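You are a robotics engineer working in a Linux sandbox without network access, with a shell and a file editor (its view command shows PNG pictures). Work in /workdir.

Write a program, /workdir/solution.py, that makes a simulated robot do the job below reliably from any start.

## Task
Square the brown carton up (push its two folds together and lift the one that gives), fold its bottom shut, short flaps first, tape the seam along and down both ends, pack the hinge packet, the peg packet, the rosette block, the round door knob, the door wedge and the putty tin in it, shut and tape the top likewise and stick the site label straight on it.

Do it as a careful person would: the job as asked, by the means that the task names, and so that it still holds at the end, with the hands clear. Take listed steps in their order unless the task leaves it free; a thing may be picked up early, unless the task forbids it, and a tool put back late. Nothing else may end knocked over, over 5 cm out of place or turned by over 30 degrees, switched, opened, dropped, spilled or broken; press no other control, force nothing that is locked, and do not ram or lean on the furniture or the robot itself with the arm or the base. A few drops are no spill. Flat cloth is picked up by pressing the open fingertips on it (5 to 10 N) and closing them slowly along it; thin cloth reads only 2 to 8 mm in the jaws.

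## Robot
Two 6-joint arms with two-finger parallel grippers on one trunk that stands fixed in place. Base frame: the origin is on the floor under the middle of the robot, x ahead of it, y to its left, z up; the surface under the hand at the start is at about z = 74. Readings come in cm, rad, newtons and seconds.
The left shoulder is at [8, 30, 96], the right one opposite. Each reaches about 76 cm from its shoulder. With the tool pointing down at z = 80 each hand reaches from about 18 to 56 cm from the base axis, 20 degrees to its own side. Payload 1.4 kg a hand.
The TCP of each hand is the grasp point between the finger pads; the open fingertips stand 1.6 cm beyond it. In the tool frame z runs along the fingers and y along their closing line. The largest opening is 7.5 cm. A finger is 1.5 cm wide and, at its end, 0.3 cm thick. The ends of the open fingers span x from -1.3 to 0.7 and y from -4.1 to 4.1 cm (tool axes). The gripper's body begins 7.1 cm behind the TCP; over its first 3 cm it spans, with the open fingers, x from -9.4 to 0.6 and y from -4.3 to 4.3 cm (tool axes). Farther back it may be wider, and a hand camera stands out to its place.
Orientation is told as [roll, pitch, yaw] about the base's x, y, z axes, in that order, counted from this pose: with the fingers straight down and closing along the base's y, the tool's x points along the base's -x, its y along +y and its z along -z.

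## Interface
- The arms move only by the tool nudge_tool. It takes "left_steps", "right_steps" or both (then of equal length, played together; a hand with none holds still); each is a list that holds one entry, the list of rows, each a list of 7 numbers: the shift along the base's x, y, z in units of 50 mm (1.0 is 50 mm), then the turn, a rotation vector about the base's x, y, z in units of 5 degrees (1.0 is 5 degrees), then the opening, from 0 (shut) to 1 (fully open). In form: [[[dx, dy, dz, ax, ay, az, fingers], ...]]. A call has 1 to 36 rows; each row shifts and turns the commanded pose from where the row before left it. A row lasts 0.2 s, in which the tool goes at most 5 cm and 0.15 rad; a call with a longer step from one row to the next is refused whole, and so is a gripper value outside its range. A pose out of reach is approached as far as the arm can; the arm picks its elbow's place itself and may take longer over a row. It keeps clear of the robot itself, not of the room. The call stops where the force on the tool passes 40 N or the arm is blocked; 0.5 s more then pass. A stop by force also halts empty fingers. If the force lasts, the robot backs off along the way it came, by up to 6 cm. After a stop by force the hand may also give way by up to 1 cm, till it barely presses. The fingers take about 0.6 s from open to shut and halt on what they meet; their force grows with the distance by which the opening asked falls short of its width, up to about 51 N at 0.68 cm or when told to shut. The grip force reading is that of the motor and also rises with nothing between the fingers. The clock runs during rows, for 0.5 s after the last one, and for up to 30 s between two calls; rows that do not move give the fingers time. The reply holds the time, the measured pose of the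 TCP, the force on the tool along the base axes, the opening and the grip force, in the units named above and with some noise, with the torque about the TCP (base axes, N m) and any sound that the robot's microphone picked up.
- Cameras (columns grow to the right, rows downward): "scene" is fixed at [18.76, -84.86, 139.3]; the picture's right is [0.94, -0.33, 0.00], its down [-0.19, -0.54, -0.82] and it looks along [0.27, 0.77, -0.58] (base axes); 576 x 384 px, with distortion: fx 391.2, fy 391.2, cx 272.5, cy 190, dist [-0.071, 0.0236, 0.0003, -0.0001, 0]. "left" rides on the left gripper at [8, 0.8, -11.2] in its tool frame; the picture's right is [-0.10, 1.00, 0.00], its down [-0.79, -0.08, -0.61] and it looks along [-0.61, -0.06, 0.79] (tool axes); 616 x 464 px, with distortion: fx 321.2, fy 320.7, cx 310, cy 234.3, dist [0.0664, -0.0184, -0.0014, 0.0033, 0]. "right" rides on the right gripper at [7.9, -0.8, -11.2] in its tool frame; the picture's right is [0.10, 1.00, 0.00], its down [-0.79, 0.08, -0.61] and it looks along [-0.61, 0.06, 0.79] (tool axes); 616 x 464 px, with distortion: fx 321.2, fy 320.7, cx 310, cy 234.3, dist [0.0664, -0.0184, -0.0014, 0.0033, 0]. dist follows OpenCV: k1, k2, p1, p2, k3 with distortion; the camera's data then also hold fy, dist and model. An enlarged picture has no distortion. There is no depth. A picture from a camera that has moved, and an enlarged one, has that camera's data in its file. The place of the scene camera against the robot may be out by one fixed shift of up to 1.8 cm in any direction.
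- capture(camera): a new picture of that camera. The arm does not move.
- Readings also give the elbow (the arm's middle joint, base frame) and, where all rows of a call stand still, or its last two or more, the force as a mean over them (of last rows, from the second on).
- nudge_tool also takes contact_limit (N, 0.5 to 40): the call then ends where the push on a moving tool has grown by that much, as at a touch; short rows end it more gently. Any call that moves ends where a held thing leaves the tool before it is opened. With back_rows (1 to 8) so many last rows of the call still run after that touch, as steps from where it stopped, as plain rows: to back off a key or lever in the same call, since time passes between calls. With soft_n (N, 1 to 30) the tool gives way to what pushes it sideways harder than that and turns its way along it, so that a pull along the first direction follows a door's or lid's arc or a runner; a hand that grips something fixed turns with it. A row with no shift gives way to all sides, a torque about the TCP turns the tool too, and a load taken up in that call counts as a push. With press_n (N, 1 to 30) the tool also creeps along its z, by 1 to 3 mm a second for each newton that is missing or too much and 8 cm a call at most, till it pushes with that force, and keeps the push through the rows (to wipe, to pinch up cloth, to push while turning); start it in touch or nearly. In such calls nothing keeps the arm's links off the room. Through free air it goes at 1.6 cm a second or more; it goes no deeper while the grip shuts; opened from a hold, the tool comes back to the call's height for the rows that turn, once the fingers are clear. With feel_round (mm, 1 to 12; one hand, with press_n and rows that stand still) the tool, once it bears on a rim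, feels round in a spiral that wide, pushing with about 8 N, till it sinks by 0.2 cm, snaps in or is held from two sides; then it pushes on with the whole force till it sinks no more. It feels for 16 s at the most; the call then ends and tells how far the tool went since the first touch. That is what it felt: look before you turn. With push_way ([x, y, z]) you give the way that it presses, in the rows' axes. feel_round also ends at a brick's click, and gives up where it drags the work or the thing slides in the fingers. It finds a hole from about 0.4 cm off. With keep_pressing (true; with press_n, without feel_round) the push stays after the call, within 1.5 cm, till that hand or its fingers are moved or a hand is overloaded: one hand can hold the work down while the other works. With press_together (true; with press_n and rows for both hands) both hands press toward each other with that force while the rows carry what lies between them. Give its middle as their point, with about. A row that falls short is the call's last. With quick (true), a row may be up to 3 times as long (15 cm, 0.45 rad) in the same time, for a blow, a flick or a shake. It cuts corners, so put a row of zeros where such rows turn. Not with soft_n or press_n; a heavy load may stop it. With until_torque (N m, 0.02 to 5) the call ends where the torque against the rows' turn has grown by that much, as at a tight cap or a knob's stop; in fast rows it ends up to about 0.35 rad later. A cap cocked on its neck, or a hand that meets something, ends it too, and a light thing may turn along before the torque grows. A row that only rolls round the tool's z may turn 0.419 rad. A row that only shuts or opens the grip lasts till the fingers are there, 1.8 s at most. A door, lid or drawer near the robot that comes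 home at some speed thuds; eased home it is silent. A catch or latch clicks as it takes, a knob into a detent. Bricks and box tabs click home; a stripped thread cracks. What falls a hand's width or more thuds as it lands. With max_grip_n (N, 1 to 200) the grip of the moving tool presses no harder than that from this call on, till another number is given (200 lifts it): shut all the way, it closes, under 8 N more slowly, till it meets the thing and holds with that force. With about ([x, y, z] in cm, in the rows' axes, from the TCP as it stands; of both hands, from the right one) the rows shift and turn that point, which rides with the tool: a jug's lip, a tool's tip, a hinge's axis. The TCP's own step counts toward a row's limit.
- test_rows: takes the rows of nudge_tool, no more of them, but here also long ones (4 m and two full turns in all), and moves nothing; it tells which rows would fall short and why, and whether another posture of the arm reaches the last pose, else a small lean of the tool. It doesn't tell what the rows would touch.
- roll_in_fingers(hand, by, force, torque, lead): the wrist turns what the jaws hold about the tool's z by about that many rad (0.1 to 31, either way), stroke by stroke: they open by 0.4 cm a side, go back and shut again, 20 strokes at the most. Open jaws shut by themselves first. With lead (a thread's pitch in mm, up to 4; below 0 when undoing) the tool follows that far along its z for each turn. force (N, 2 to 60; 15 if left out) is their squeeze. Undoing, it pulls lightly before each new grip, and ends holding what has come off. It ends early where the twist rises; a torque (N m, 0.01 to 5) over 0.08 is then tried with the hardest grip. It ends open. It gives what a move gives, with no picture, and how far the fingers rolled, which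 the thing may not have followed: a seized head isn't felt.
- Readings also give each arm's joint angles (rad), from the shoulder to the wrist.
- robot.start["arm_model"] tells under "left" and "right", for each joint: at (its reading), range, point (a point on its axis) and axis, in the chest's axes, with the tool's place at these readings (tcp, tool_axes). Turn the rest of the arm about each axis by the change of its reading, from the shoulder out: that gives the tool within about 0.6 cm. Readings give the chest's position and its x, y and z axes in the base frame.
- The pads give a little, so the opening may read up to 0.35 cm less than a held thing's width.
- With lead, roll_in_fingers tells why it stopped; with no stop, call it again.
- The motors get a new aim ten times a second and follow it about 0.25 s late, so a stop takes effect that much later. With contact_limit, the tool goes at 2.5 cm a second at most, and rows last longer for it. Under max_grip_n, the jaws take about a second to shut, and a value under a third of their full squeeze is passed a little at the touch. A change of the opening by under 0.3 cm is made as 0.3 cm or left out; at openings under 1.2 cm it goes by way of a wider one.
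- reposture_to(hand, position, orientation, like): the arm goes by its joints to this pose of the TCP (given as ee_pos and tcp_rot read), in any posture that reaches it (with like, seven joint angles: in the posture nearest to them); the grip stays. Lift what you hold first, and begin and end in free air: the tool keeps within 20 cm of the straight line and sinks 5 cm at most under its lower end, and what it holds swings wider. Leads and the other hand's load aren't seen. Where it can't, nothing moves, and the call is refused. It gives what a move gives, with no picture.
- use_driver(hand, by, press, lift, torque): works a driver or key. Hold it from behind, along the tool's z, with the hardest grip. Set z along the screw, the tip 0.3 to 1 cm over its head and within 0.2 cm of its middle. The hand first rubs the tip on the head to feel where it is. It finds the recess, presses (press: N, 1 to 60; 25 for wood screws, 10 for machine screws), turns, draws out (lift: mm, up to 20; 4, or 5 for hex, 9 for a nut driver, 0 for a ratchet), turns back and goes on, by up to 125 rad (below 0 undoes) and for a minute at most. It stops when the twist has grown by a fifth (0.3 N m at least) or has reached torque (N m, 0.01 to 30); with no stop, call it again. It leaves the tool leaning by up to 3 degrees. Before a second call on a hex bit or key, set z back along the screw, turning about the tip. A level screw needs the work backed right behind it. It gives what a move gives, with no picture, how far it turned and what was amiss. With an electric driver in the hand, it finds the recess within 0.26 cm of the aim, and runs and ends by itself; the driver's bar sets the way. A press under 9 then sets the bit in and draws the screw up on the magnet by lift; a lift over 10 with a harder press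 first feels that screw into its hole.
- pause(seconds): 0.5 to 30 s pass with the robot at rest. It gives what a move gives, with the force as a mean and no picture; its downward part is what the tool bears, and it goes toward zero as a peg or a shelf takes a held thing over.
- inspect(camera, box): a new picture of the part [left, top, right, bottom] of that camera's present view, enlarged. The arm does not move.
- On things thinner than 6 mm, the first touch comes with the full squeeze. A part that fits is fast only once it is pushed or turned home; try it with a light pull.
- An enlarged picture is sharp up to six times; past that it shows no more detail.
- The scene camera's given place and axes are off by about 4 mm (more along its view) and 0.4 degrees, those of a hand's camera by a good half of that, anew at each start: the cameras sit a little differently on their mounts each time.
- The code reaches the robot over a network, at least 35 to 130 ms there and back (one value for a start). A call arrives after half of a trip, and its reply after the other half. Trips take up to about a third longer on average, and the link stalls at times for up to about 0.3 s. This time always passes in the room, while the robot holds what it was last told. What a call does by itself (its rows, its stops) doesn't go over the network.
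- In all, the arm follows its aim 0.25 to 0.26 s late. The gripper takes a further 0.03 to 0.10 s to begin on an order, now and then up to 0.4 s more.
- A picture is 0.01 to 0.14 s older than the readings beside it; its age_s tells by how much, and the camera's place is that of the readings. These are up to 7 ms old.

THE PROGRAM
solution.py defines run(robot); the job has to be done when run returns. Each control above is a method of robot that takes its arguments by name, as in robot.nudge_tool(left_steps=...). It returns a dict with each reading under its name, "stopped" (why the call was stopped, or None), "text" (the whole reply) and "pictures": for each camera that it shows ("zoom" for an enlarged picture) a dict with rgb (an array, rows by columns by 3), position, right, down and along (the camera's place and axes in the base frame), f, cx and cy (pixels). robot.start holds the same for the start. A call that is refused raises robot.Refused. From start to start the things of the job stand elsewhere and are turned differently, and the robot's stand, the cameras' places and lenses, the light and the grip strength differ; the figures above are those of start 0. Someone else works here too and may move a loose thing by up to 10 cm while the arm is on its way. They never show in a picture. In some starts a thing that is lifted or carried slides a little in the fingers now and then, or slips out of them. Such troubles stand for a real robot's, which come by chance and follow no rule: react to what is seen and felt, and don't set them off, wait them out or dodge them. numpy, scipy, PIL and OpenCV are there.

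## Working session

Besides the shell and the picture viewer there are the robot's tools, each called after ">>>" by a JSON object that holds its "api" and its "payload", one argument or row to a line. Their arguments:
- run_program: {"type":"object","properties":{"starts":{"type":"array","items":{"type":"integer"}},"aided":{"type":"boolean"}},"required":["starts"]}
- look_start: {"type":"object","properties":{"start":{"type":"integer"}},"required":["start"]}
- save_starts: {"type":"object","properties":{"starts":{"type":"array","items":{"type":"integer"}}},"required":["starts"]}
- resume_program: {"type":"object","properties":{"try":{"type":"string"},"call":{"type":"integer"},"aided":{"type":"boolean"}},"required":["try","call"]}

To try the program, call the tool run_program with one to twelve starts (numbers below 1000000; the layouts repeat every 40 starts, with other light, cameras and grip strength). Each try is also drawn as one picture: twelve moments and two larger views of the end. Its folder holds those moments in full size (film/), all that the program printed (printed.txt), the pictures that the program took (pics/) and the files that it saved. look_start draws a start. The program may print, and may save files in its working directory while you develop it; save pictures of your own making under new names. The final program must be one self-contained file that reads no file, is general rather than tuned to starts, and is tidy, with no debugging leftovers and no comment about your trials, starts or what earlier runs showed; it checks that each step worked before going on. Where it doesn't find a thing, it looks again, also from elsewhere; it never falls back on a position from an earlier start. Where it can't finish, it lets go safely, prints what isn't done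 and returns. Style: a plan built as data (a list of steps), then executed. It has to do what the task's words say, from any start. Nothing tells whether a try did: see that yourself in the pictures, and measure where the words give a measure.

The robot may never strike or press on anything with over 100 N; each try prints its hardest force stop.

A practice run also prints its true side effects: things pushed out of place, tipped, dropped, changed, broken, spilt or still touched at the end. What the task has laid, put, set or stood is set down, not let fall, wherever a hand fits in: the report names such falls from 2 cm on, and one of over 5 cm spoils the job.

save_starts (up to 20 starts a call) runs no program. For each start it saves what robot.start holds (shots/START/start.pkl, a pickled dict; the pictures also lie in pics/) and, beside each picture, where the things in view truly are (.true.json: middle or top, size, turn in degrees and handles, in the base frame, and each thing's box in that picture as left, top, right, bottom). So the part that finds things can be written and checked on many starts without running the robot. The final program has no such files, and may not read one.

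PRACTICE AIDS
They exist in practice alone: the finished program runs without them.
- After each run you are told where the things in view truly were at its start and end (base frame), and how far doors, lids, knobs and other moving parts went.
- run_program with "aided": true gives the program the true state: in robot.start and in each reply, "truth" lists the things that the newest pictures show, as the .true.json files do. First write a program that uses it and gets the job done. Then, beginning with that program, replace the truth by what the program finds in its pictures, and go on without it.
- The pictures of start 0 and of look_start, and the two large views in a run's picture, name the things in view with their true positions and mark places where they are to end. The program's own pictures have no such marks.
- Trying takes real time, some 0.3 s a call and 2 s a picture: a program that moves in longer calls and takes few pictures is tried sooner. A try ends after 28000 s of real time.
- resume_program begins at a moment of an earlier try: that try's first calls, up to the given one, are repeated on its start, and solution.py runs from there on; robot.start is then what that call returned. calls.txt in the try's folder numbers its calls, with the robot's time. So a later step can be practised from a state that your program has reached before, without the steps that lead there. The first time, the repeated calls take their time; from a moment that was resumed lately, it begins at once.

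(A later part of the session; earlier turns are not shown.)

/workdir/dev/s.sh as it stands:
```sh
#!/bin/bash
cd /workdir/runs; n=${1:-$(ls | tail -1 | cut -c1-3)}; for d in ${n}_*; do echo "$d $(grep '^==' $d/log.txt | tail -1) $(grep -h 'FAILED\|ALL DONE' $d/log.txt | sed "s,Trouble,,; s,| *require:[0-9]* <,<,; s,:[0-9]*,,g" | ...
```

```bash
cd /workdir; dev/s.sh 100; cat src/h_pack.py
```

```text
100_start1 == -1 recover t=1136.9 call=542 cpu=1 FAILED in 53 lay_label t=1092 call=513 ('the label is not where it should be')  | sight_label < lay_label
FAILED in 53 lay_label t=1122 call=534 ('the label is not where it should be')  | sight_label < lay_label
FAILED in 53 lay_label t=1151 call=553 ('the label is not where it should be')  | sight_label < lay_label
100_start10 == 57 let_go t=1305.3 call=672 cpu=0 ALL DONE
100_start11 == -1 recover t=667.3 call=326 cpu=2 FAILED in 31 pack_one t=631 call=309 ('the peg packet is not in the fingers')  < require_hold < take < put_in < pack_one
FAILED in 31 pack_one t=654 call=319 ('the peg packet cannot be taken as it lies now')  < plan < approach < take < put_in < pack_one
FAILED in 31 pack_one t=679 call=330 ('the peg packet cannot be taken as it lies now')  < plan < approach < take < set_by < bring_nearer < pack_one
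100_start12 == -1 recover t=724.6 call=356 cpu=2 FAILED in 30 pack_one t=694 call=342 ('the door wedge cannot be taken as it lies now')  < plan < approach < take < put_in < pack_one
FAILED in 30 pack_one t=709 call=348 ('no free way for the left hand')  < route < travel < approach < drag < bring_nearer < pack_one
FAILED in 30 pack_one t=725 call=356 ('no free way for the left hand')  < route < travel < approach < drag < bring_nearer < pack_one
100_start3 == -1 recover t=901.2 call=455 cpu=1 FAILED in 29 pack_one t=560 call=277 ('the rosette block cannot be taken as it lies now')  < plan < approach < take < put_in < pack_one
FAILED in 35 fold_long_flaps t=872 call=440 ('a move was stopped')  | send < send < move < fold_long_flaps
FAILED in 35 fold_long_flaps t=887 call=447 ('the left hand cannot reach [51.  9. 97.]')  < solve < solve < move < travel < fold_long_flaps
FAILED in 35 fold_long_flaps t=901 call=455 ('the left hand cannot reach [44.  9. 91.]')  < solve < solve < move < travel < fold_long_flaps
100_start4 == 57 let_go t=1318.3 call=662 cpu=0 FAILED in 33 pack_one t=782 call=400 ('the putty tin cannot be taken as it lies now')  < plan < approach < take < set_by < bring_nearer < pack_one
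ALL DONE
100_start5 == 57 let_go t=1202.8 call=603 cpu=0 ALL DONE
100_start6 == -1 recover t=720.6 call=364 cpu=2 FAILED in 29 pack_one t=637 call=322 ('the door wedge cannot be taken as it lies now')  < plan < approach < take < put_in < pack_one
FAILED in 30 pack_one t=689 call=349 ('no free way for the left hand')  < route < travel < approach < drag < bring_nearer < pack_one
FAILED in 30 pack_one t=705 call=356 ('no free way for the left hand')  < route < travel < approach < drag < bring_nearer < pack_one
FAILED in 30 pack_one t=721 call=364 ('no free way for the left hand')  < route < travel < approach < drag < bring_nearer < pack_one


# ---------------------------------------------------------------- packing

# Where each thing goes, across and along the carton, what it lies on, and how far it is slid along to get there.
# The short flaps must be able to dip in.
SLOTS = {'hinge packet': (-3.1, 0.8, None, 0), 'peg packet': (3.1, 0.7, None, 1.0),
         'rosette block': (-2.9, -7.5, None, 0), 'door wedge': (3.3, -7.9, None, 1.7),
         'round door knob': (3.1, -0.6, 'peg packet', 0), 'putty tin': (-3.1, -0.8, 'hinge packet', 0)}
BOTTOM_LAYER = [name for name, slot in SLOTS.items() if not slot[2]]
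AFTER = {'peg packet': ['door wedge'], 'round door knob': BOTTOM_LAYER, 'putty tin': BOTTOM_LAYER}


def holding(thing, grip, up=0.0, twist=0.0):
    """The tool pose for a grip (turn against the thing, lean, how far short of its middle) on a thing."""
    yaw, lean, short = grip
    F = turn(Z, thing.yaw + yaw + twist)
    R = F @ rpy(0, -lean)
    pads = level(thing.centre, thing.foot + up + 0.5 + 1.0 * cos(lean) + 0.7 * sin(abs(lean))) - short * F @ X
    return pads - 0.6 * R[:, 2], R


def grips(thing):
    """All grips across a thing, those nearest to its middle first."""
    period, spare = min(TURNS[thing.name], 180) or 15, (thing.size[0] / 2 - 1.3) * bool(TURNS[thing.name])
    found = []
    for yaw in range(0, 360, period):
        heavy = 1.4 * cos(yaw) * (thing.name == 'door wedge')
        found += [(abs(short - heavy) + abs(lean - 20) / 15, (yaw, lean, short)) for lean in range(0, 51, 5)
                  for short in np.arange(-4, 5) * 0.65 if abs(short) <= spare and abs(short - heavy) < 2.7]
    return [grip for _, grip in sorted(found)]


def free_grip(bot, thing, grip, twist=0.0, spare=0.5):
    """Whether the open hand can come down on a thing, with room to spare."""
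    blocks = blocks_of(bot, thing.name)
    poses = [holding(thing, grip, up, twist) for up in (0, 6)]
    return reach('left', poses) > spare / 8 and all(clearance(bot, 'left', pose, 7.5, blocks) > spare for pose in poses)


def way_in(box, name, grip):
    """The poses by which the hand lowers a thing into its slot, leaning a little away from the nearer wall."""
    across, along, under, slide = SLOTS[name]
    foot = TABLE + 2 * CARD + (ITEMS[under][2] if under else 0)
    slot = Thing(ITEMS[name], box.place + box.axes @ vec(across, along, 0), box.yaw - 90 - grip[0], foot, name)
    p, R = holding(slot, grip)
    rise, tilt, way = TABLE + 21 - foot, -9 if across > 0 else 6, []
    for up in (*line(rise, 2.8, 7), *[0.4] * bool(slide), 0):
        inward, tilted = (np.interp(up, [2, 9, rise], values) for values in ([0, across - 1.5, across - 1], [tilt, -10, -22]))
        way.append((p + box.axes @ vec(-inward, slide * bool(up), up), turn(box.axes[:, 1], tilted) @ R))
    return way, slot


def walls_of(box):
    u, v = line(0, 1, 24)[:, None, None], line(0, 1, 11)[:, None]
    return balls(np.vstack([(a + (b - a) * u + (d - a) * v).reshape(-1, 3) for a, b, _, d in box.panels()[:8]]), CARD / 2)


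def packing_grips(box, thing):
    """The grips with which the hand fits into the open carton, down to the thing's slot."""
    walls = walls_of(box)

    @cache
    def room_for(lean, short):
        way = way_in(box, thing.name, (0, lean, short))[0]
        hands = [body('left', joints('left', *pose)[0], thing.size[1] + 0.9) for pose in way]
        return min(20 * reach('left', way), *(gap(hand, walls) for hand in hands)) if hands[-1][36, 1] < box.place[1] + LONG else -9

    enough = min(0.45, max(room_for(*grip[1:]) for grip in grips(thing)) - 0.2)
    return [grip for grip in grips(thing) if room_for(*grip[1:]) > enough]


def require_hold(bot, name):
    require(abs(bot.left.opening - ITEMS[name][1] + 0.15) < 0.6, f'the {name} is not in the fingers')


def take(bot, name, grip, twist=0.0):
    """Grips a thing with the left hand and lifts it."""
    def plan():
        thing = bot.things[name]
        require(free_grip(bot, thing, grip, twist, 0.05), f'the {name} cannot be taken as it lies now')
        return dict(left=(*holding(thing, grip, 6, twist), 1)), thing

    _, thing = approach(bot, name, plan)
    bot.known['target'] = name
    bot.go('left', holding(thing, grip, 3, twist), settle=2)
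    bot.go('left', holding(thing, grip, 0, twist), step=1, settle=1)
    show(bot, 'low', ['left'])
    bot.go('left', (None, None, 0), rest=4)
    spy_item(bot, name, 'shut', thing)
    require_hold(bot, name)
    p, R = holding(thing, grip)
    ends = [(thing.centre + thing.axes @ X * end * (thing.size[0] - thing.size[1]) / 2 - p) @ R for end in (-1, 1)]
    bot.left.hold(name, balls(ends, thing.size[1] / 2))
    bot.known['taken'] = grip, thing.varied([0, 0, twist])
    del bot.things[name]
    bot.go('left', holding(thing, grip, 6, twist), step=2)


def release(bot, name):
    bot.left.hold(None)
    bot.go('left', (None, None, (ITEMS[name][1] + 0.9) / 7.5), rest=3)


def set_down(bot, grip, place):
    travel(bot, left=(*holding(place, grip, 6), 0))
    bot.go('left', holding(place, grip, 2), settle=2)
    bot.go('left', holding(place, grip, 0.1), step=0.6, rest=1)
    spy_item(bot, place.name, 'down', place)
    release(bot, place.name)
    bot.things[place.name] = place
    bot.go('left', holding(place, grip, 6))


def set_by(bot, name, grip, twist):
    """Moves a thing to the nearest place that is out of the way and from which it can be packed."""
    thing, (front, _, left) = bot.things[name], bot.known['edges']
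    box = Carton(bot.known['work place'], 0, lower=[90] * 4) if lying(bot) else bot.things['carton']
    wanted, blocks = packing_grips(box, thing), blocks_of(bot, name) + [work_room(bot)]
    places = [Thing(thing.size, vec(6, 30, 0) + turn(Z, bearing) @ X * radius, bearing + angle - grip[0], name=name)
              for radius in range(24, 50, 2) for bearing in range(-10, 61, 5) for angle in (0, 30, -30)]
    places = [place for place in places if place.centre[0] > front + 5 and place.centre[1] < left - 7
              and norm(place.centre - thing.centre) > 2]
    places.sort(key=lambda place: norm(place.centre - thing.centre) - 10 * min(7.5, room(balls([place.centre], 0), blocks)))
    for place in places:
        if free_grip(bot, place, grip, spare=1.0) and any(free_grip(bot, place, later, spare=1.1) for later in wanted[:12]):
            break
    else:
        raise Trouble(f'there is no room to set the {name} by')
    note('set by', name, grip, twist, place.centre, place.yaw)
    take(bot, name, grip, twist)
    set_down(bot, grip, place)


def work_room(bot):
    return Thing((34, 40, 20), bot.known['work place'])


def put_in(bot, name, grip):
    """Takes a thing and sets it down in its slot."""
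    def plan():
        way = way_in(bot.things['carton'], name, grip)[0]
        return dict(left=(*way[0], 0), right=(*bot.right.aim, 1)), way

    note('put in', name, grip)
    take(bot, name, grip)
    _, way = approach(bot, 'carton', plan)
    bot.go('left', *way[:7], step=2, settle=2)
    spy_item(bot, name, 'above', way_in(bot.things['carton'], name, grip)[1])
    bot.go('left', *way[7:], step=0.6, rest=1)
    spy_item(bot, name, 'down', way_in(bot.things['carton'], name, grip)[1]); show(bot, 'down', ['left'])
    release(bot, name)
    bot.go('left', (way[-1][0] + 2.5 * Z,), *way[5::-1], step=2)
    spy_item(bot, name, 'in', way_in(bot.things['carton'], name, grip)[1]); spy(bot, 'in')


def any_grip(bot, thing):
    """A grip and a twist against it with which the thing can be taken at all, if there is one."""
    return next(((grip, twist) for twist in (0, 15, -15, 25, -25) for grip in grips(thing) if free_grip(bot, thing, grip, twist)), None)


def drag(bot, name):
    """Draws a thing that is too far off for a grip toward the arm, with two fingertips pressed on its top."""
    def plan():
        thing, blocks = bot.things[name], blocks_of(bot, name)
        bearing = heading(thing.centre - vec(6, 30, 0))
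        top = thing.centre + 0.6 * turn(Z, bearing) @ X - 1.4 * thing.axes[:, 0] * (name == 'door wedge')
        top[2] = TABLE + min(thing.size[2], 2.2) + 0.8 * (thing.size[2] > 3)
        R = first_in_reach('left', [rpy(0, -lean, bearing) for lean in range(20, 75, 5)], lambda R: [(tip(top + up * Z, R), R) for up in (0, 5)])
        shift = max((-10 * turn(Z, bearing + aside) @ X for aside in (0, 20, -20, 40, -40, 60, -60)),
                    key=lambda shift: min(6.5, room(balls(thing.centre + line(0.3 * shift, shift, 6), 0), blocks)))
        return dict(left=(tip(top + 5 * Z, R), R, 1)), tip(top, R), shift

    _, p, shift = approach(bot, name, plan)
    bot.known['target'] = name
    bot.go('left', (p + 2 * Z, None, 0.25), settle=1)
    bot.go('left', (p,), (p, None, None, -4 * Z), (p + shift,), step=0.8, rest=1)
    bot.go('left', (None, None, None, NONE), (p + shift + 5 * Z,), step=1.5)
    bot.things[name] = bot.things[name].varied([*shift[:2], 0])
    find(bot, name, hands=['left'])


def bring_nearer(bot, things):
    """Makes one of the things easier to take: sets it by, or drags the nearest one where none can be gripped."""
    for thing in things:
        grip = any_grip(bot, thing)
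        if grip:
            return set_by(bot, thing.name, *grip)
    drag(bot, things[0].name)


def clear_work_place(bot):
    """Sets by what lies where the carton is to be made up."""
    for name in [*ITEMS] * 2:
        if work_room(bot).distance(bot.things[name].centre) < 0:
            bring_nearer(bot, [bot.things[name]])


def pack_one(bot):
    """Packs the nearest thing whose turn it is. Where none can be taken as it lies, one is first brought nearer."""
    for _ in range(8):
        waiting = [bot.things[name] for name in ITEMS if name in bot.things]
        due = [thing for thing in waiting if not any(name in bot.things for name in AFTER.get(thing.name, ()))]
        due.sort(key=lambda thing: norm(thing.centre - vec(6, 30, TABLE)))
        for thing in due:
            for grip in packing_grips(bot.things['carton'], thing):
                if free_grip(bot, thing, grip):
                    return put_in(bot, thing.name, grip)
        bring_nearer(bot, due)
    raise Trouble('the things cannot be brought within reach')
```

```bash
cd /workdir && cat src/c_room.py; cat src/z_plan.py src/y_mend.py
```

```text
# ---------------------------------------------------------------- the things and the room between them

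LONG, SHORT, WALL, FLAP, CARD = 12.0, 8.5, 5.05, 8.4, 0.35
ITEMS = {'hinge packet': (8.0, 4.8, 2.8), 'peg packet': (7.5, 4.5, 3.4), 'rosette block': (5.6, 5.6, 2.4),
         'round door knob': (4.8, 4.8, 3.9), 'door wedge': (8.4, 3.6, 3.0), 'putty tin': (5.4, 5.4, 3.4)}
TURNS = {'hinge packet': 180, 'peg packet': 180, 'rosette block': 90, 'round door knob': 0, 'door wedge': 360, 'putty tin': 0}
SIZES = {**ITEMS, 'gun': (30.7, 12.5, 5.8), 'feeder': (15.2, 12.0, 7.5)}


def prism(corners, foot, top, paint):
    """The faces and edges of an upright prism; `top` may give each corner a height of its own."""
    low, high = (np.column_stack([corners, np.broadcast_to(z, len(corners))]) for z in (foot, top))
    n, after = len(corners), np.roll(np.arange(len(corners)), -1)
    faces = [*np.stack([low, low[after], high[after], high], 1)] + [high[[i, i + 1, n - 2 - i, n - 1 - i]] for i in range(n // 2 - 1)]
    edges = [np.stack(ends, 1) for ends in [(low, low[after]), (high, high[after])] + [(low, high)] * (n == 4)]
    return np.array(faces), np.vstack(edges), [paint] * len(faces)


def slab(x0, x1, width, foot, top, paint, y=0.0):
    return prism([(x, y + s * width / 2) for x, s in ((x0, -1), (x0, 1), (x1, 1), (x1, -1))], foot, top, paint)


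def drum(radius, foot, top, paint, x=0.0, y=0.0):
    return prism([(x + radius * cos(a), y + radius * sin(a)) for a in range(0, 360, 30)], foot, top, paint)


SHAPES = {
    'hinge packet': [slab(-4, 4, 4.8, 0, 2.8, 'blue')],
    'peg packet': [slab(-3.75, 3.75, 4.5, 0, 3.4, 'green')],
    'rosette block': [slab(-2.8, 2.8, 5.6, 0, 2.0, 'mahogany')],
    'round door knob': [drum(2.2, 0, 0.4, 'black'), drum(2.42, 2.4, 3.2, 'black')],
    'door wedge': [slab(-4.2, 4.2, 3.6, 0, [3.4, 3.4, 0.3, 0.3], 'pine')],
    'putty tin': [drum(2.74, 0, 3.4, 'red')],
    'gun': [slab(-15.35, -3, 3.0, 1.7, 4.1, 'blue', -1.7), drum(5.5, 0.5, 5.3, 'orange', 3.4, 0.8),
            drum(3.7, 5.3, 5.4, 'blue', 3.4, 0.8), drum(1.2, 0.4, 5.4, None, 14.15, -5.05)],
    'feeder': [slab(-4.4, 7.6, 11.8, 0, 7.3, None), slab(-6.7, 4.7, 7.6, 7.5, 7.51, 'white')],
}


class Thing:
    """An upright block of the given size, by default standing on the table."""

    def __init__(self, size, place, yaw=0.0, foot=TABLE, name=None):
        self.size, self.yaw, self.name = np.array(size, float), yaw, name
        self.centre = level(place, foot + size[2] / 2)

    @property
    def axes(self):
        return turn(Z, self.yaw)

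    @property
    def foot(self):
        return self.centre[2] - self.size[2] / 2

    def block(self):
        return self

    def distance(self, points):
        beyond = np.abs((points - self.centre) @ self.axes) - self.size / 2
        return norm(np.maximum(beyond, 0)) + np.minimum(beyond.max(-1), 0)

    def varied(self, change):
        return Thing(self.size, self.centre + vec(*change[:2], 0), wrap(self.yaw + change[2]), self.foot, self.name)

    def shape(self):
        faces, edges, paints = (np.concatenate(part) for part in zip(*SHAPES[self.name]))
        origin = level(self.centre, self.foot)
        return origin + faces @ self.axes.T, origin + edges @ self.axes.T, paints


class Carton:
    """The carton as twelve panels. Its own x runs along the short walls, y along the long ones, z to the upper end.

    A pitch of -90 lays that end toward the robot; a skew of -90 folds the walls flat.
    Flap angles (0 open, 90 shut) are those of the left, right, near and far flap.
    """

    def __init__(self, place, yaw, pitch=0.0, skew=0.0, upper=(0, 0, 0, 0), lower=(0, 0, 0, 0)):
        self.place, self.yaw, self.pitch, self.skew = level(place, TABLE), yaw, pitch, skew
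        self.upper, self.lower = np.array(upper, float), np.array(lower, float)

    def but(self, **changes):
        return Carton(**{**vars(self), **changes})

    @property
    def axes(self):
        return turn(Z, self.yaw) @ turn(Y, self.pitch)

    @property
    def centre(self):
        return self.place + Z * (CARD / 2 - (self.own_panels() @ self.axes[2]).min())

    def own_panels(self):
        short = vec(cos(self.skew), sin(self.skew), 0)
        walls = [(s * LONG * Y, short, SHORT, s * np.cross(short, Z), WALL - 0.2) for s in (1, -1)]
        walls += [(s * SHORT * short, Y, LONG, -s * X, WALL + 0.15) for s in (-1, 1)]
        walls = [(mid - inward * CARD / 2, along, half, inward, hinge) for mid, along, half, inward, hinge in walls]
        panels = [[mid + along * half * i + Z * hinge * j for i, j in ((-1, -1), (1, -1), (1, 1), (-1, 1))]
                  for mid, along, half, _, hinge in walls]
        for end, angles in ((Z, self.upper), (-Z, self.lower)):
            for (mid, along, half, inward, hinge), angle in zip(walls, angles):
                flap = FLAP * (end * cos(angle) + inward * sin(angle))
                panels.append([mid + end * hinge + along * (half - 0.3) * i + flap * j
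                               for i, j in ((-1, 0), (1, 0), (1, 1), (-1, 1))])
        return np.array(panels)

    def panels(self):
        return self.centre + self.own_panels() @ self.axes.T

    def varied(self, change):
        return self.but(place=self.place + vec(*change[:2], 0), yaw=self.yaw + change[2],
                        skew=max(-88.0, self.skew + change[3]), upper=np.minimum(self.upper + change[4:8], [170, 170, 91, 91]))

    def shape(self):
        panels = self.panels()
        normals = np.cross(panels[:, 1] - panels[:, 0], panels[:, 3] - panels[:, 0])[:, None]
        faces = np.vstack([panels + side * normals / norm(normals)[..., None] for side in (CARD / 2, -CARD / 2)])
        return faces, np.stack([faces, np.roll(faces, -1, 1)], 2).reshape(-1, 2, 3), np.array(['card'] * 24)

    def block(self):
        corners = (self.panels().reshape(-1, 3) - self.place) @ turn(Z, self.yaw)
        low, high = corners.min(0) - CARD / 2, corners.max(0) + CARD / 2
        return Thing(high - low, self.place + turn(Z, self.yaw) @ (low + high) / 2, self.yaw)


PLATFORM = Thing((29, 91, 10.2), (2.5, 0), foot=76)
FINGER = np.array([(0.4, -1.3), (-0.4, -1.3), (0.3, 0), (-1.5, 0), (0.1, 1.3), (-2.6, 1.3), (-0.2, 2.6), (-3.9, 2.6),
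                   (-0.4, 4.2), (-3, 4.2), (-5.7, 4.2), (-8.3, 5.2)])
PALM = np.array([(x, y, -7, 1.8) for x in (-1, -4.4, -7.8) for y in (-2.7, 0, 2.7)]
                + [(-4.4, 0, z, 3.1) for z in (-10.5, -13.5, -16.6)]
                + [(8, 0, -11.2, 1.8), (5, 0, -11, 0.8), (2, 0, -11, 0.8)])


def line(a, b, count):
    return np.linspace(a, b, count)


def balls(points, radius):
    return np.column_stack([points, np.broadcast_to(radius, len(points))])


def moved(spheres, p, R):
    return balls(p + spheres[:, :3] @ R.T, spheres[:, 3])


def body(hand, q, opening):
    """Spheres (centre and radius) that fill an arm with its hand."""
    p, R, points, axes = chain(hand, q)
    radius = 0.3 + 0.15 * (FINGER[:, 1] + 1.3)
    fingers = [np.column_stack([FINGER[:, 0], s * (opening / 2 + radius - 0.15), -FINGER[:, 1], radius]) for s in (1, -1)]
    motor = SIDE[hand] * axes[4] * 7.2
    return np.vstack([moved(np.vstack([*fingers, PALM]), p, R), balls(line(points[4], points[4] + motor, 3), 3.1),
                      balls(line(points[3], points[3] + motor, 2), 3.3), balls(line(points[3], points[2], 7), 4.3),
                      balls(line(points[2], points[1], 6), 5.0)])


def gap(a, b):
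    return (cdist(a[:, :3], b[:, :3]) - a[:, 3:] - b[:, 3]).min()


def room(spheres, blocks):
    return min((block.distance(spheres[:, :3]) - spheres[:, 3]).min() for block in blocks)


class Limb:
    """The other arm, as something to keep clear of."""

    def __init__(self, arm):
        self.spheres = np.vstack([body(arm.hand, joints(arm.hand, *arm.aim)[0], 7.5 * arm.grip), moved(arm.held, *arm.aim)])

    def distance(self, points):
        return (cdist(points, self.spheres[:, :3]) - self.spheres[:, 3]).min(1)


def blocks_of(bot, *but):
    return [thing.block() for name, thing in bot.things.items() if name not in but]


def clearance(bot, hand, pose, opening, blocks, least=0.0):
    """How far the arm and what it holds keep from the blocks, the table and the platform; below 0 out of reach."""
    q, margin = joints(hand, *pose)
    if margin < least:
        return 30 * margin - 5
    spheres = body(hand, q, opening)
    plain = room(spheres[:-3], [PLATFORM])
    spheres = np.vstack([spheres, moved(bot.arm[hand].held, *pose)])
    return min(plain, room(spheres, blocks or [PLATFORM]), (spheres[:, 2] - spheres[:, 3]).min() - TABLE + 1.5)


def ways_between(hand, start, end):
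    """Ways from pose to pose: through the joints, then over rising heights, then by postures off to the side."""
    for height in (0, 86, 92, 98, 104, 110):
        rise, fall = ([(q, R) for q in line(p, level(p, max(p[2], height)), int(max(height - p[2], 0) / 3) + 1)]
                      for p, R in (start, end))
        rise, fall = ([part[0]] + [pose for pose in part[1:] if joints(hand, *pose)[1] > 0] for part in (rise, fall))
        yield rise[1:] + swing(hand, rise[-1], fall[-1]) + fall[-2::-1]
    chance, ends = np.random.default_rng(0), np.array([joints(hand, *pose)[0] for pose in (start, end)])
    for spread in line(0.15, 0.5, 120):
        q = chance.dirichlet((1, 1)) @ ends + spread * chance.normal(size=6)
        by = chain(hand, np.clip(q, LIMITS[:, 0] + 0.1, LIMITS[:, 1] - 0.1))[:2]
        yield swing(hand, start, by) + swing(hand, by, end)


def route(bot, hand, end, opening, blocks):
    """The first way to a pose that keeps clear of all things; at its ends it may be as near as they are."""
    start = bot.arm[hand].aim
    width = 7.5 * max(opening, bot.arm[hand].grip)
    least = min(0.01, reach(hand, (start, end))) - 0.01
    ends = [(pose[0], clearance(bot, hand, pose, width, blocks, least)) for pose in (start, end)]
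    best = (-np.inf, None)
    for way in ways_between(hand, start, end):
        spare = np.inf
        for pose in way:
            asked = min(2.5, *(free - 0.3 + 0.25 * norm(pose[0] - p) for p, free in ends))
            spare = min(spare, clearance(bot, hand, pose, width, blocks, least) - asked)
            if spare < best[0]:
                break
        if spare > best[0] + 0.2 or spare >= 0:
            best = spare, way
        if spare >= 0:
            break
    require(best[0] > -3, f'no free way for the {hand} hand')
    return [(*pose, opening) for pose in best[1]]


def travel(bot, **goals):
    """Takes hands through free air to (position, axes, opening); one after the other where they would meet."""
    def least_gap(stages):
        at = {h: bot.arm[h].aim for h in HANDS}
        gaps = []
        for stage in stages:
            for k in range(max(map(len, stage.values()))):
                at.update({h: way[min(k, len(way) - 1)][:2] for h, way in stage.items()})
                gaps.append(gap(*(body(h, joints(h, *at[h])[0], 7.5) for h in HANDS)))
        return min(min(gaps), 3.0)

    for arm in [bot.arm[h] for h in HANDS if h not in goals and not norm(bot.arm[h].push) and not bot.arm[h].holds]:
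        if any(room(body(h, joints(h, *goal[:2])[0], 7.5), [Limb(arm)]) < 2 for h, goal in goals.items()):
            goals[arm.hand] = *posture(arm.hand, ASIDE), 1
    blocks = blocks_of(bot) + [Limb(bot.arm[h]) for h in HANDS if h not in goals]
    ways = {h: route(bot, h, goal[:2], goal[2], blocks) for h, goal in goals.items()}
    singly = [{h: way} for h, way in ways.items()]
    stages = max(([ways], singly, singly[::-1]), key=least_gap)
    if len(goals) == 2 and least_gap(stages) < 1:
        for hand, other, goal in (('right', bot.left, (*posture('right', ASIDE), goals['right'][2])),
                                  ('left', bot.right, goals['left']), ('right', bot.left, goals['right'])):
            bot.go(hand, *route(bot, hand, goal[:2], goal[2], blocks + [Limb(other)]), step=4.5, turn_step=0.14)
    else:
        for stage in stages:
            bot.move(**stage, step=4.5, turn_step=0.14)
    bot.regain()


def eyeing(target, bearing, slope, distance):
    """The tool pose whose camera sees a point beside the fingers, looking along a bearing and down a slope."""
    out = -turn(Z, bearing) @ X
    R = end_on(out, 90 - slope - 20)
    return target + distance * (out * cos(slope) + Z * sin(slope)) - R @ vec(8, 0, -11.2), R


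def end_on(out, lean):
    """Tool axes for a hand that leans toward `out` and closes across it, with its camera on that side."""
    return frame(-Z * cos(lean) - out * sin(lean), np.cross(out, Z))


def against(edge, way, R, depth):
    """The TCP at which shut fingers, pushing along `way` with their tips `depth` below a level edge, touch it."""
    h = np.linspace(-1.6, 4.6, 63)
    back = np.interp(h, [-1.6, 0, 2.5, 3.8, 4.6], [-0.6, -2, -4.5, -6.5, -9.4])
    rims = np.vstack([np.column_stack([x, s * (0.79 + 0.305 * h), -h]) for x in (back, 0.59 - 0.07 * h) for s in (1, -1)])
    rims = rims @ R.T
    height, along = rims[:, 2].min() + depth, np.cross(Z, way)
    return edge - Z * height - way * (rims[rims[:, 2] <= height] @ way).max() - along * (1.2 * R[:, 2] @ along)


# ---------------------------------------------------------------- the plan

def always(bot):
    return True


def still_flat(bot):
    return bot.things['carton'].skew < -30 and lying(bot)


def lying(bot):
    return bot.things['carton'].pitch != 0


def closed_end_up(bot):
    return not lying(bot) and bot.things['carton'].lower[0] < 45


def short_flaps_up(bot):
    return min(bot.things['carton'].upper[:2]) < 80


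def long_flaps_up(bot):
    return min(bot.things['carton'].upper[2:]) < 80


def unheld(bot):
    return not norm(bot.left.push)


def label_not_taken(bot):
    return 'label grip' not in bot.known


def label_not_laid(bot):
    return 'label' not in bot.known


def shut_and_tape(end, depth, hold):
    """The stages for one end of the carton; its short flaps are bent to `depth` degrees for `hold` seconds."""
    strip = [(long_flaps_up, fold_long_flaps), (unheld, set_straight), (unheld, hold_down), (always, fetch_gun, REVERSED),
             (always, lay_tape), (always, cut_tape), (always, lay_gun_by), (always, check_strip)]
    return [(f'fold the {end} shut and tape its seam', [(short_flaps_up, fold_short_flaps, depth, hold), *strip]),
            ('turn the carton round', [(always, swap_ends)]),
            (f'tape the {end} down its other end', strip)]


# Each stage is an aim and its steps; each step is a condition, an action and the action's arguments.
PLAN = [
    ('calibrate the arms and cameras', [(always, calibrate)]),
    ('find the things', [(always, take_stock)]),
    ('lay the tape gun ready', [(always, park_gun)]),
    ('clear the work place', [(always, clear_work_place)]),
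    ('square the carton up', [(still_flat, bring_carton), (still_flat, square_up), (lying, stand_up), (always, true_up)]),
    *shut_and_tape('bottom', 153, 3),
    ('turn the carton over', [(closed_end_up, lay_over), (lying, stand_up)]),
    *[(f'pack thing {number + 1} of {len(ITEMS)}', [(always, pack_one)]) for number in range(len(ITEMS))],
    *shut_and_tape('top', 138, 30),
    ('stick the label on', [(label_not_taken, take_label), (label_not_laid, lay_label), (always, press_label)]),
    ('put the tape gun back', [(always, make_room_for_gun), (always, return_gun)]),
]
ATTEMPTS = 4


def carry_out(bot, aim, steps):
    """Runs a stage; after trouble it puts things right and begins anew. Returns the trouble that remains, if any."""
    trouble = None
    for _ in range(ATTEMPTS):
        try:
            if trouble:
                print(f'Trying again to {aim}: {trouble}.')
                recover(bot)
            for condition, action, *arguments in steps:
                if condition(bot):
                    bot.known['carton before'] = bot.things.get('carton')
                    action(bot, *arguments)
            return None
        except (Trouble, bot.robot.Refused) as error:
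            trouble = error
    return trouble


def run(robot):
    bot, undone = Bot(robot), []
    for number, (aim, steps) in enumerate(PLAN):
        trouble = carry_out(bot, aim, steps)
        if trouble:
            undone.append(f'{aim} ({trouble})')
            if not isinstance(trouble, Doubt):
                undone += [later for later, _ in PLAN[number + 1:]]
                break
    try:
        let_go(bot)
    except (Trouble, robot.Refused) as trouble:
        undone.append(f'take the hands clear ({trouble})')
    print('Not done: ' + '; '.join(undone) + '.' if undone else 'The carton is packed, taped and labelled.')


# ---------------------------------------------------------------- putting things right after trouble

def withdraw(bot, arm):
    """Takes the push off a hand and draws it back along its fingers, then upward till it is clear of all things."""
    (p, R), opening = arm.aim, max(arm.grip, 0.25) * (not arm.holds)
    way = [(p - 3 * R[:, 2] * (not arm.holds) + up * Z, R) for up in range(1, 25, 2)]
    way = [pose for pose in way if joints(arm.hand, *pose)[1] > -0.05]
    free = [clearance(bot, arm.hand, pose, 7.5 * opening, blocks_of(bot), -1) > 2 for pose in [(p, R), *way]]
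    bot.go(arm.hand, (None, None, opening, NONE), rest=2)
    if way and not free[0]:
        bot.go(arm.hand, *way[:(free + [True]).index(True)], step=1.5)


def let_go(bot, keep=None):
    """Sets down what the hands hold, but for one thing to keep, and takes them clear of the work."""
    bot.wait(1)
    for name, place in bot.lost.items():
        if name in SIZES:
            bot.things[name] = Thing((24, 24, 30) if name == 'gun' else (12, 12, 8), place, name=name)
    for arm in (bot.right, bot.left):
        if arm.holds in {'carton', 'label'} - {keep}:
            arm.hold(None)
        withdraw(bot, arm)
    if bot.right.holds == 'gun':
        lay_gun_by(bot)
    if bot.left.holds:
        set_down(bot, *bot.known['taken'])
    travel(bot, **{h: (*posture(h, REST), bot.arm[h].idle()) for h in HANDS})


def recover(bot):
    """Frees the hands, then finds out how the carton stands and where anything that has slipped out lies."""
    let_go(bot, keep='label')
    for name in list(bot.lost):
        if name in SIZES:
            require(search(bot, name, HANDS), f'the {name} is not found')
        del bot.lost[name]
    if 'carton' in bot.things:
        box = bot.things['carton']
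        if box.upper[2] > 20 and not bot.known['taped']:
            bot.things['carton'] = box.but(upper=(90, 90, 48, 48))
        find(bot, 'carton', 'skew')
```

```bash
cd /workdir/runs && for s in 6 12 11; do echo "#### $s"; sed -n '/^== 27/,$p' 100_start$s/log.txt | grep -v "^\[\|<in>\|<above" | cut -c1-190; done
```

```text
#### 6
== 27 stand_up t=553.4 call=274 cpu=2
put in hinge packet (0, 5, 0.0)
   seen hinge packet [44.9 37. ] 83 m=0.28[ 0.74  0.89 25.09] | err [ 0.1 -0. ] 1
   <shut> t=569 hinge  err [-0.2  0. ] dz 0.0 yaw 0 tilt 0 op 4.78
   seen xy=[41.6  1.3] yaw=4 skew=1 up=[-5  0  4  6] m=0.12[  0.35   0.58 123.16] | err [0.1 0.1] 0 sk -1 fl [-4  0  3  5] lo [90 90 90 90]
   <down> t=588 hinge  err [ 0.1 -0.2] dz 0.3 yaw -1 tilt 3 op 4.78
== 28 pack_one t=593.0 call=295 cpu=2
put in door wedge (0, 35, 1.3)
   seen door wedge [55.  32.7] -13 m=-0.08[ 0.7   0.29 17.77] | err [-0.   0.3] 1
   seen door wedge [54.8 32.5] -13 m=-0.05[ 0.69  0.34 29.34] | err [-0.3 -0. ] 1
   seen door wedge [54.9 32.4] -13 m=-0.07[ 0.64  0.33 56.62] | err [-0.1 -0.1] 1
   seen door wedge [55.  32.4] -12 m=-0.07[ 0.52  0.34 85.84] | err [-0.1 -0. ] 2
   seen door wedge [ 70.6 -60.2] 107 m=0.19[ 0.39  0.81 28.8 ] | err [ 15.6 -92.7] 121
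FAILED in 29 pack_one t=637 call=322 Trouble('the door wedge cannot be taken as it lies now')  | require:33 < plan:1928 < approach:1189 < take:1931 < put_in:1993 < pack_one:2055
   seen xy=[41.3  1.9] yaw=3 skew=1 up=[-3 -1  2  3] m=0.23[  0.54   0.7  172.37] | err [0.  0.1] -0 sk -1 fl [-2 -1  1  2] lo [90 90 90 90]
== -1 recover t=649.3 call=328 cpu=2
put in rosette block (0, 40, 0.0)
   seen rosette block [64.  15.9] 30 m=0.13[ 0.43  0.68 13.63] | err [-0.3 -0.7] -1
   <shut> t=664 roset  err [0.2 0.9] dz 0.0 yaw 0 tilt 0 op 5.5
   seen xy=[40.4  2.1] yaw=7 skew=1 up=[-6  0  1  3] m=0.09[  0.32   0.58 104.14] | err [0.  0.3] 1 sk -1 fl [-5  0  0  2] lo [90 90 90 90]
   <down> t=685 roset  err [-0.1 -0.9] dz 0.3 yaw 0 tilt 6 op 5.5
== 29 pack_one t=689.4 call=349 cpu=2
FAILED in 30 pack_one t=689 call=349 Trouble('no free way for the left hand')  | require:33 < route:798 < travel:817 < approach:1186 < drag:2021 < bring_nearer:2036 < pack_one:2056
   seen xy=[40.2  1.9] yaw=6 skew=1 up=[-2  0  3  3] m=0.22[  0.56   0.68 172.55] | err [-0.   0.1] -0 sk -1 fl [-1  0  1  2] lo [90 90 90 90]
== -1 recover t=705.2 call=356 cpu=2
FAILED in 30 pack_one t=705 call=356 Trouble('no free way for the left hand')  | require:33 < route:798 < travel:817 < approach:1186 < drag:2021 < bring_nearer:2036 < pack_one:2056
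   seen xy=[40.2  1.9] yaw=6 skew=1 up=[-1  0  2  3] m=0.21[  0.52   0.68 174.19] | err [-0.1  0.1] -0 sk -1 fl [0 0 1 2] lo [90 90 90 90]
== -1 recover t=720.6 call=364 cpu=2
FAILED in 30 pack_one t=721 call=364 Trouble('no free way for the left hand')  | require:33 < route:798 < travel:817 < approach:1186 < drag:2021 < bring_nearer:2036 < pack_one:2056
GAVE UP pack thing 3 of 6 Trouble('no free way for the left hand')
#### 12
== 27 stand_up t=536.1 call=252 cpu=2
put in hinge packet (0, 5, -0.65)
   seen hinge packet [28.4 27.1] 20 m=0.25[ 0.83  0.82 25.92] | err [0.6 0.3] 0
   <shut> t=549 hinge  err [-0.6 -0.5] dz 0.0 yaw -1 tilt 0 op 4.77
   seen xy=[39.  -0.2] yaw=-1 skew=1 up=[-4  1  4 -1] m=0.02[  0.32   0.39 130.38] | err [ 0.2 -0.6] -1 sk -1 fl [-4  1  3 -2] lo [90 90 90 90]
   <down> t=566 hinge  err [-0.1  0.4] dz 0.0 yaw 0 tilt 4 op 4.76
== 28 pack_one t=570.9 call=272 cpu=2
put in rosette block (0, 40, 0.0)
   seen rosette block [38.9 25.3] -2 m=0.20[ 0.75  0.75 20.81] | err [ 1. -0.] -0
   <shut> t=585 roset  err [-0.9 -0.3] dz 0.0 yaw -1 tilt 0 op 5.47
   seen xy=[39.1  0.1] yaw=-1 skew=1 up=[-3  0  4 -7] m=0.08[  0.35   0.49 136.34] | err [ 0.2 -0.3] -0 sk -1 fl [-3  0  3 -9] lo [90 92 90 90]
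   <down> t=600 roset  err [-0.2  0.6] dz 0.0 yaw -1 tilt 4 op 5.47
== 29 pack_one t=605.1 call=290 cpu=2
put in door wedge (0, 35, 1.3)
   seen door wedge [56.1 21.3] -77 m=0.07[ 0.66  0.55 17.42] | err [0.5 0.7] -1
   seen door wedge [56.2 21.2] -75 m=-0.02[ 0.65  0.39 16.32] | err [0.5 0.6] 1
   seen door wedge [55.8 20.9] -75 m=-0.08[ 0.67  0.3  31.23] | err [0.1 0.2] 1
   seen door wedge [55.8 20.9] -75 m=-0.09[ 0.57  0.29 58.04] | err [0.2 0.2] 1
   seen door wedge [55.8 20.8] -75 m=-0.08[ 0.61  0.3  85.39] | err [0.2 0.2] 1
   seen door wedge [63.4 59.1] 175 m=-0.08[  0.15   0.76 111.11] | err [ 7.7 38.4] -109
   seen door wedge [ 68.3 -68.4] 2 m=0.04[ 0.26  0.77 51.29] | err [ 12.7 -89. ] 78
FAILED in 30 pack_one t=694 call=342 Trouble('the door wedge cannot be taken as it lies now')  | require:33 < plan:1928 < approach:1189 < take:1931 < put_in:1993 < pack_one:2055
   seen xy=[38.7  0.4] yaw=-1 skew=1 up=[-3 -2  3 -6] m=0.12[  0.35   0.59 209.98] | err [ 0. -0.] 0 sk -1 fl [-3 -2  2 -7] lo [90 90 90 90]
== -1 recover t=709.3 call=348 cpu=2
FAILED in 30 pack_one t=709 call=348 Trouble('no free way for the left hand')  | require:33 < route:798 < travel:817 < approach:1186 < drag:2021 < bring_nearer:2036 < pack_one:2056
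   seen xy=[38.7  0.3] yaw=-0 skew=1 up=[-1 -1  3 -2] m=0.15[  0.39   0.61 205.76] | err [-0. -0.] 1 sk -1 fl [-1 -1  2 -3] lo [90 90 90 90]
== -1 recover t=724.6 call=356 cpu=2
FAILED in 30 pack_one t=725 call=356 Trouble('no free way for the left hand')  | require:33 < route:798 < travel:817 < approach:1186 < drag:2021 < bring_nearer:2036 < pack_one:2056
GAVE UP pack thing 3 of 6 Trouble('no free way for the left hand')
#### 11
== 27 stand_up t=507.3 call=243 cpu=2
put in hinge packet (0, 5, -0.65)
   seen hinge packet [39.1 39.4] 24 m=0.28[ 0.84  0.86 25.21] | err [0.1 0.1] 0
   <shut> t=521 hinge  err [-0.2  0.1] dz 0.0 yaw 1 tilt 0 op 4.77
   seen xy=[40.   0.3] yaw=1 skew=2 up=[-1 -2  3 -1] m=0.14[  0.36   0.64 128.82] | err [0.  0.1] 0 sk -1 fl [ 0 -2  2 -2] lo [90 90 90 90]
   <down> t=537 hinge  err [-0.2  0.2] dz 0.1 yaw 1 tilt 4 op 4.77
== 28 pack_one t=542.4 call=263 cpu=2
put in rosette block (0, 40, 0.0)
   seen rosette block [51.5 38.7] 9 m=0.23[ 0.45  0.86 20.56] | err [-0.2  0.1] -0
   <shut> t=556 roset  err [0.2 0.1] dz 0.0 yaw 0 tilt 0 op 5.46
   seen xy=[40.   0.2] yaw=1 skew=2 up=[-1 -1  3 -2] m=0.15[  0.37   0.66 109.49] | err [0.1 0.1] 0 sk -1 fl [ 0 -1  2 -3] lo [90 91 90 90]
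   <down> t=573 roset  err [-0.1 -0.4] dz 0.0 yaw 0 tilt 4 op 5.46
   !! t=574 left hand out of reach, approached as far as the arm can: row 1 (row 1: the arm can't take that pose from this posture; short by 0.0 cm and 0.052 rad) || 
== 29 pack_one t=579.1 call=282 cpu=2
put in door wedge (0, 35, 1.3)
   seen door wedge [65.6 41.5] 0 m=0.05[ 0.64  0.52 17.68] | err [-0.2 -0.3] -0
   <shut> t=594 door   err [0.2 0.1] dz 0.0 yaw 0 tilt 0 op 3.5
   seen xy=[39.6  0.1] yaw=-1 skew=2 up=[-1 -1  2  0] m=0.20[  0.41   0.7  105.41] | err [0.2 0.1] 0 sk -1 fl [ 0 -1  1 -1] lo [90 90 90 90]
   <down> t=610 door   err [ 0.1 -0. ] dz 0.0 yaw 1 tilt 10 op 3.5
== 30 pack_one t=614.9 call=301 cpu=2
put in peg packet (180, 10, -1.9500000000000002)
   seen peg packet [43.3 54. ] -76 m=0.25[ 0.66  0.85 24.87] | err [ 0.1 -0.1] -0
   <shut> t=631 peg p  err [8.6 1.9] dz 0.0 yaw 9 tilt 0 op 0.0
FAILED in 31 pack_one t=631 call=309 Trouble('the peg packet is not in the fingers')  | require:33 < require_hold:1921 < take:1938 < put_in:1993 < pack_one:2055
   seen xy=[39.4 -0.2] yaw=-2 skew=2 up=[-2  1  3  3] m=0.28[  0.54   0.79 175.86] | err [-0.1 -0.1] -0 sk -1 fl [-1  1  2  2] lo [90 90 90 90]
== -1 recover t=645.4 call=316 cpu=2
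put in peg packet (180, 10, -1.9500000000000002)
   seen peg packet [52.  55.9] -67 m=0.24[ 0.51  0.85 29.73] | err [ 0.1 -0.1] 1
FAILED in 31 pack_one t=654 call=319 Trouble('the peg packet cannot be taken as it lies now')  | require:33 < plan:1928 < approach:1185 < take:1931 < put_in:1993 < pack_one:2055
   seen xy=[39.4 -0.2] yaw=-2 skew=2 up=[-3  1  4  3] m=0.28[  0.52   0.79 179.37] | err [-0.1 -0.1] -0 sk -1 fl [-1  1  3  2] lo [90 90 90 90]
== -1 recover t=667.3 call=326 cpu=2
set by peg packet (180, 35, -1.9500000000000002) 0 [45.32 57.53 75.7 ] -145
   seen peg packet [52.5 55.8] -67 m=0.25[ 0.68  0.87 15.6 ] | err [ 0.6 -0.1] -0
FAILED in 31 pack_one t=679 call=330 Trouble('the peg packet cannot be taken as it lies now')  | require:33 < plan:1928 < approach:1192 < take:1931 < set_by:1978 < bring_nearer:2035 < pack_o
GAVE UP pack thing 4 of 6 Trouble('the peg packet cannot be taken as it lies now')
```

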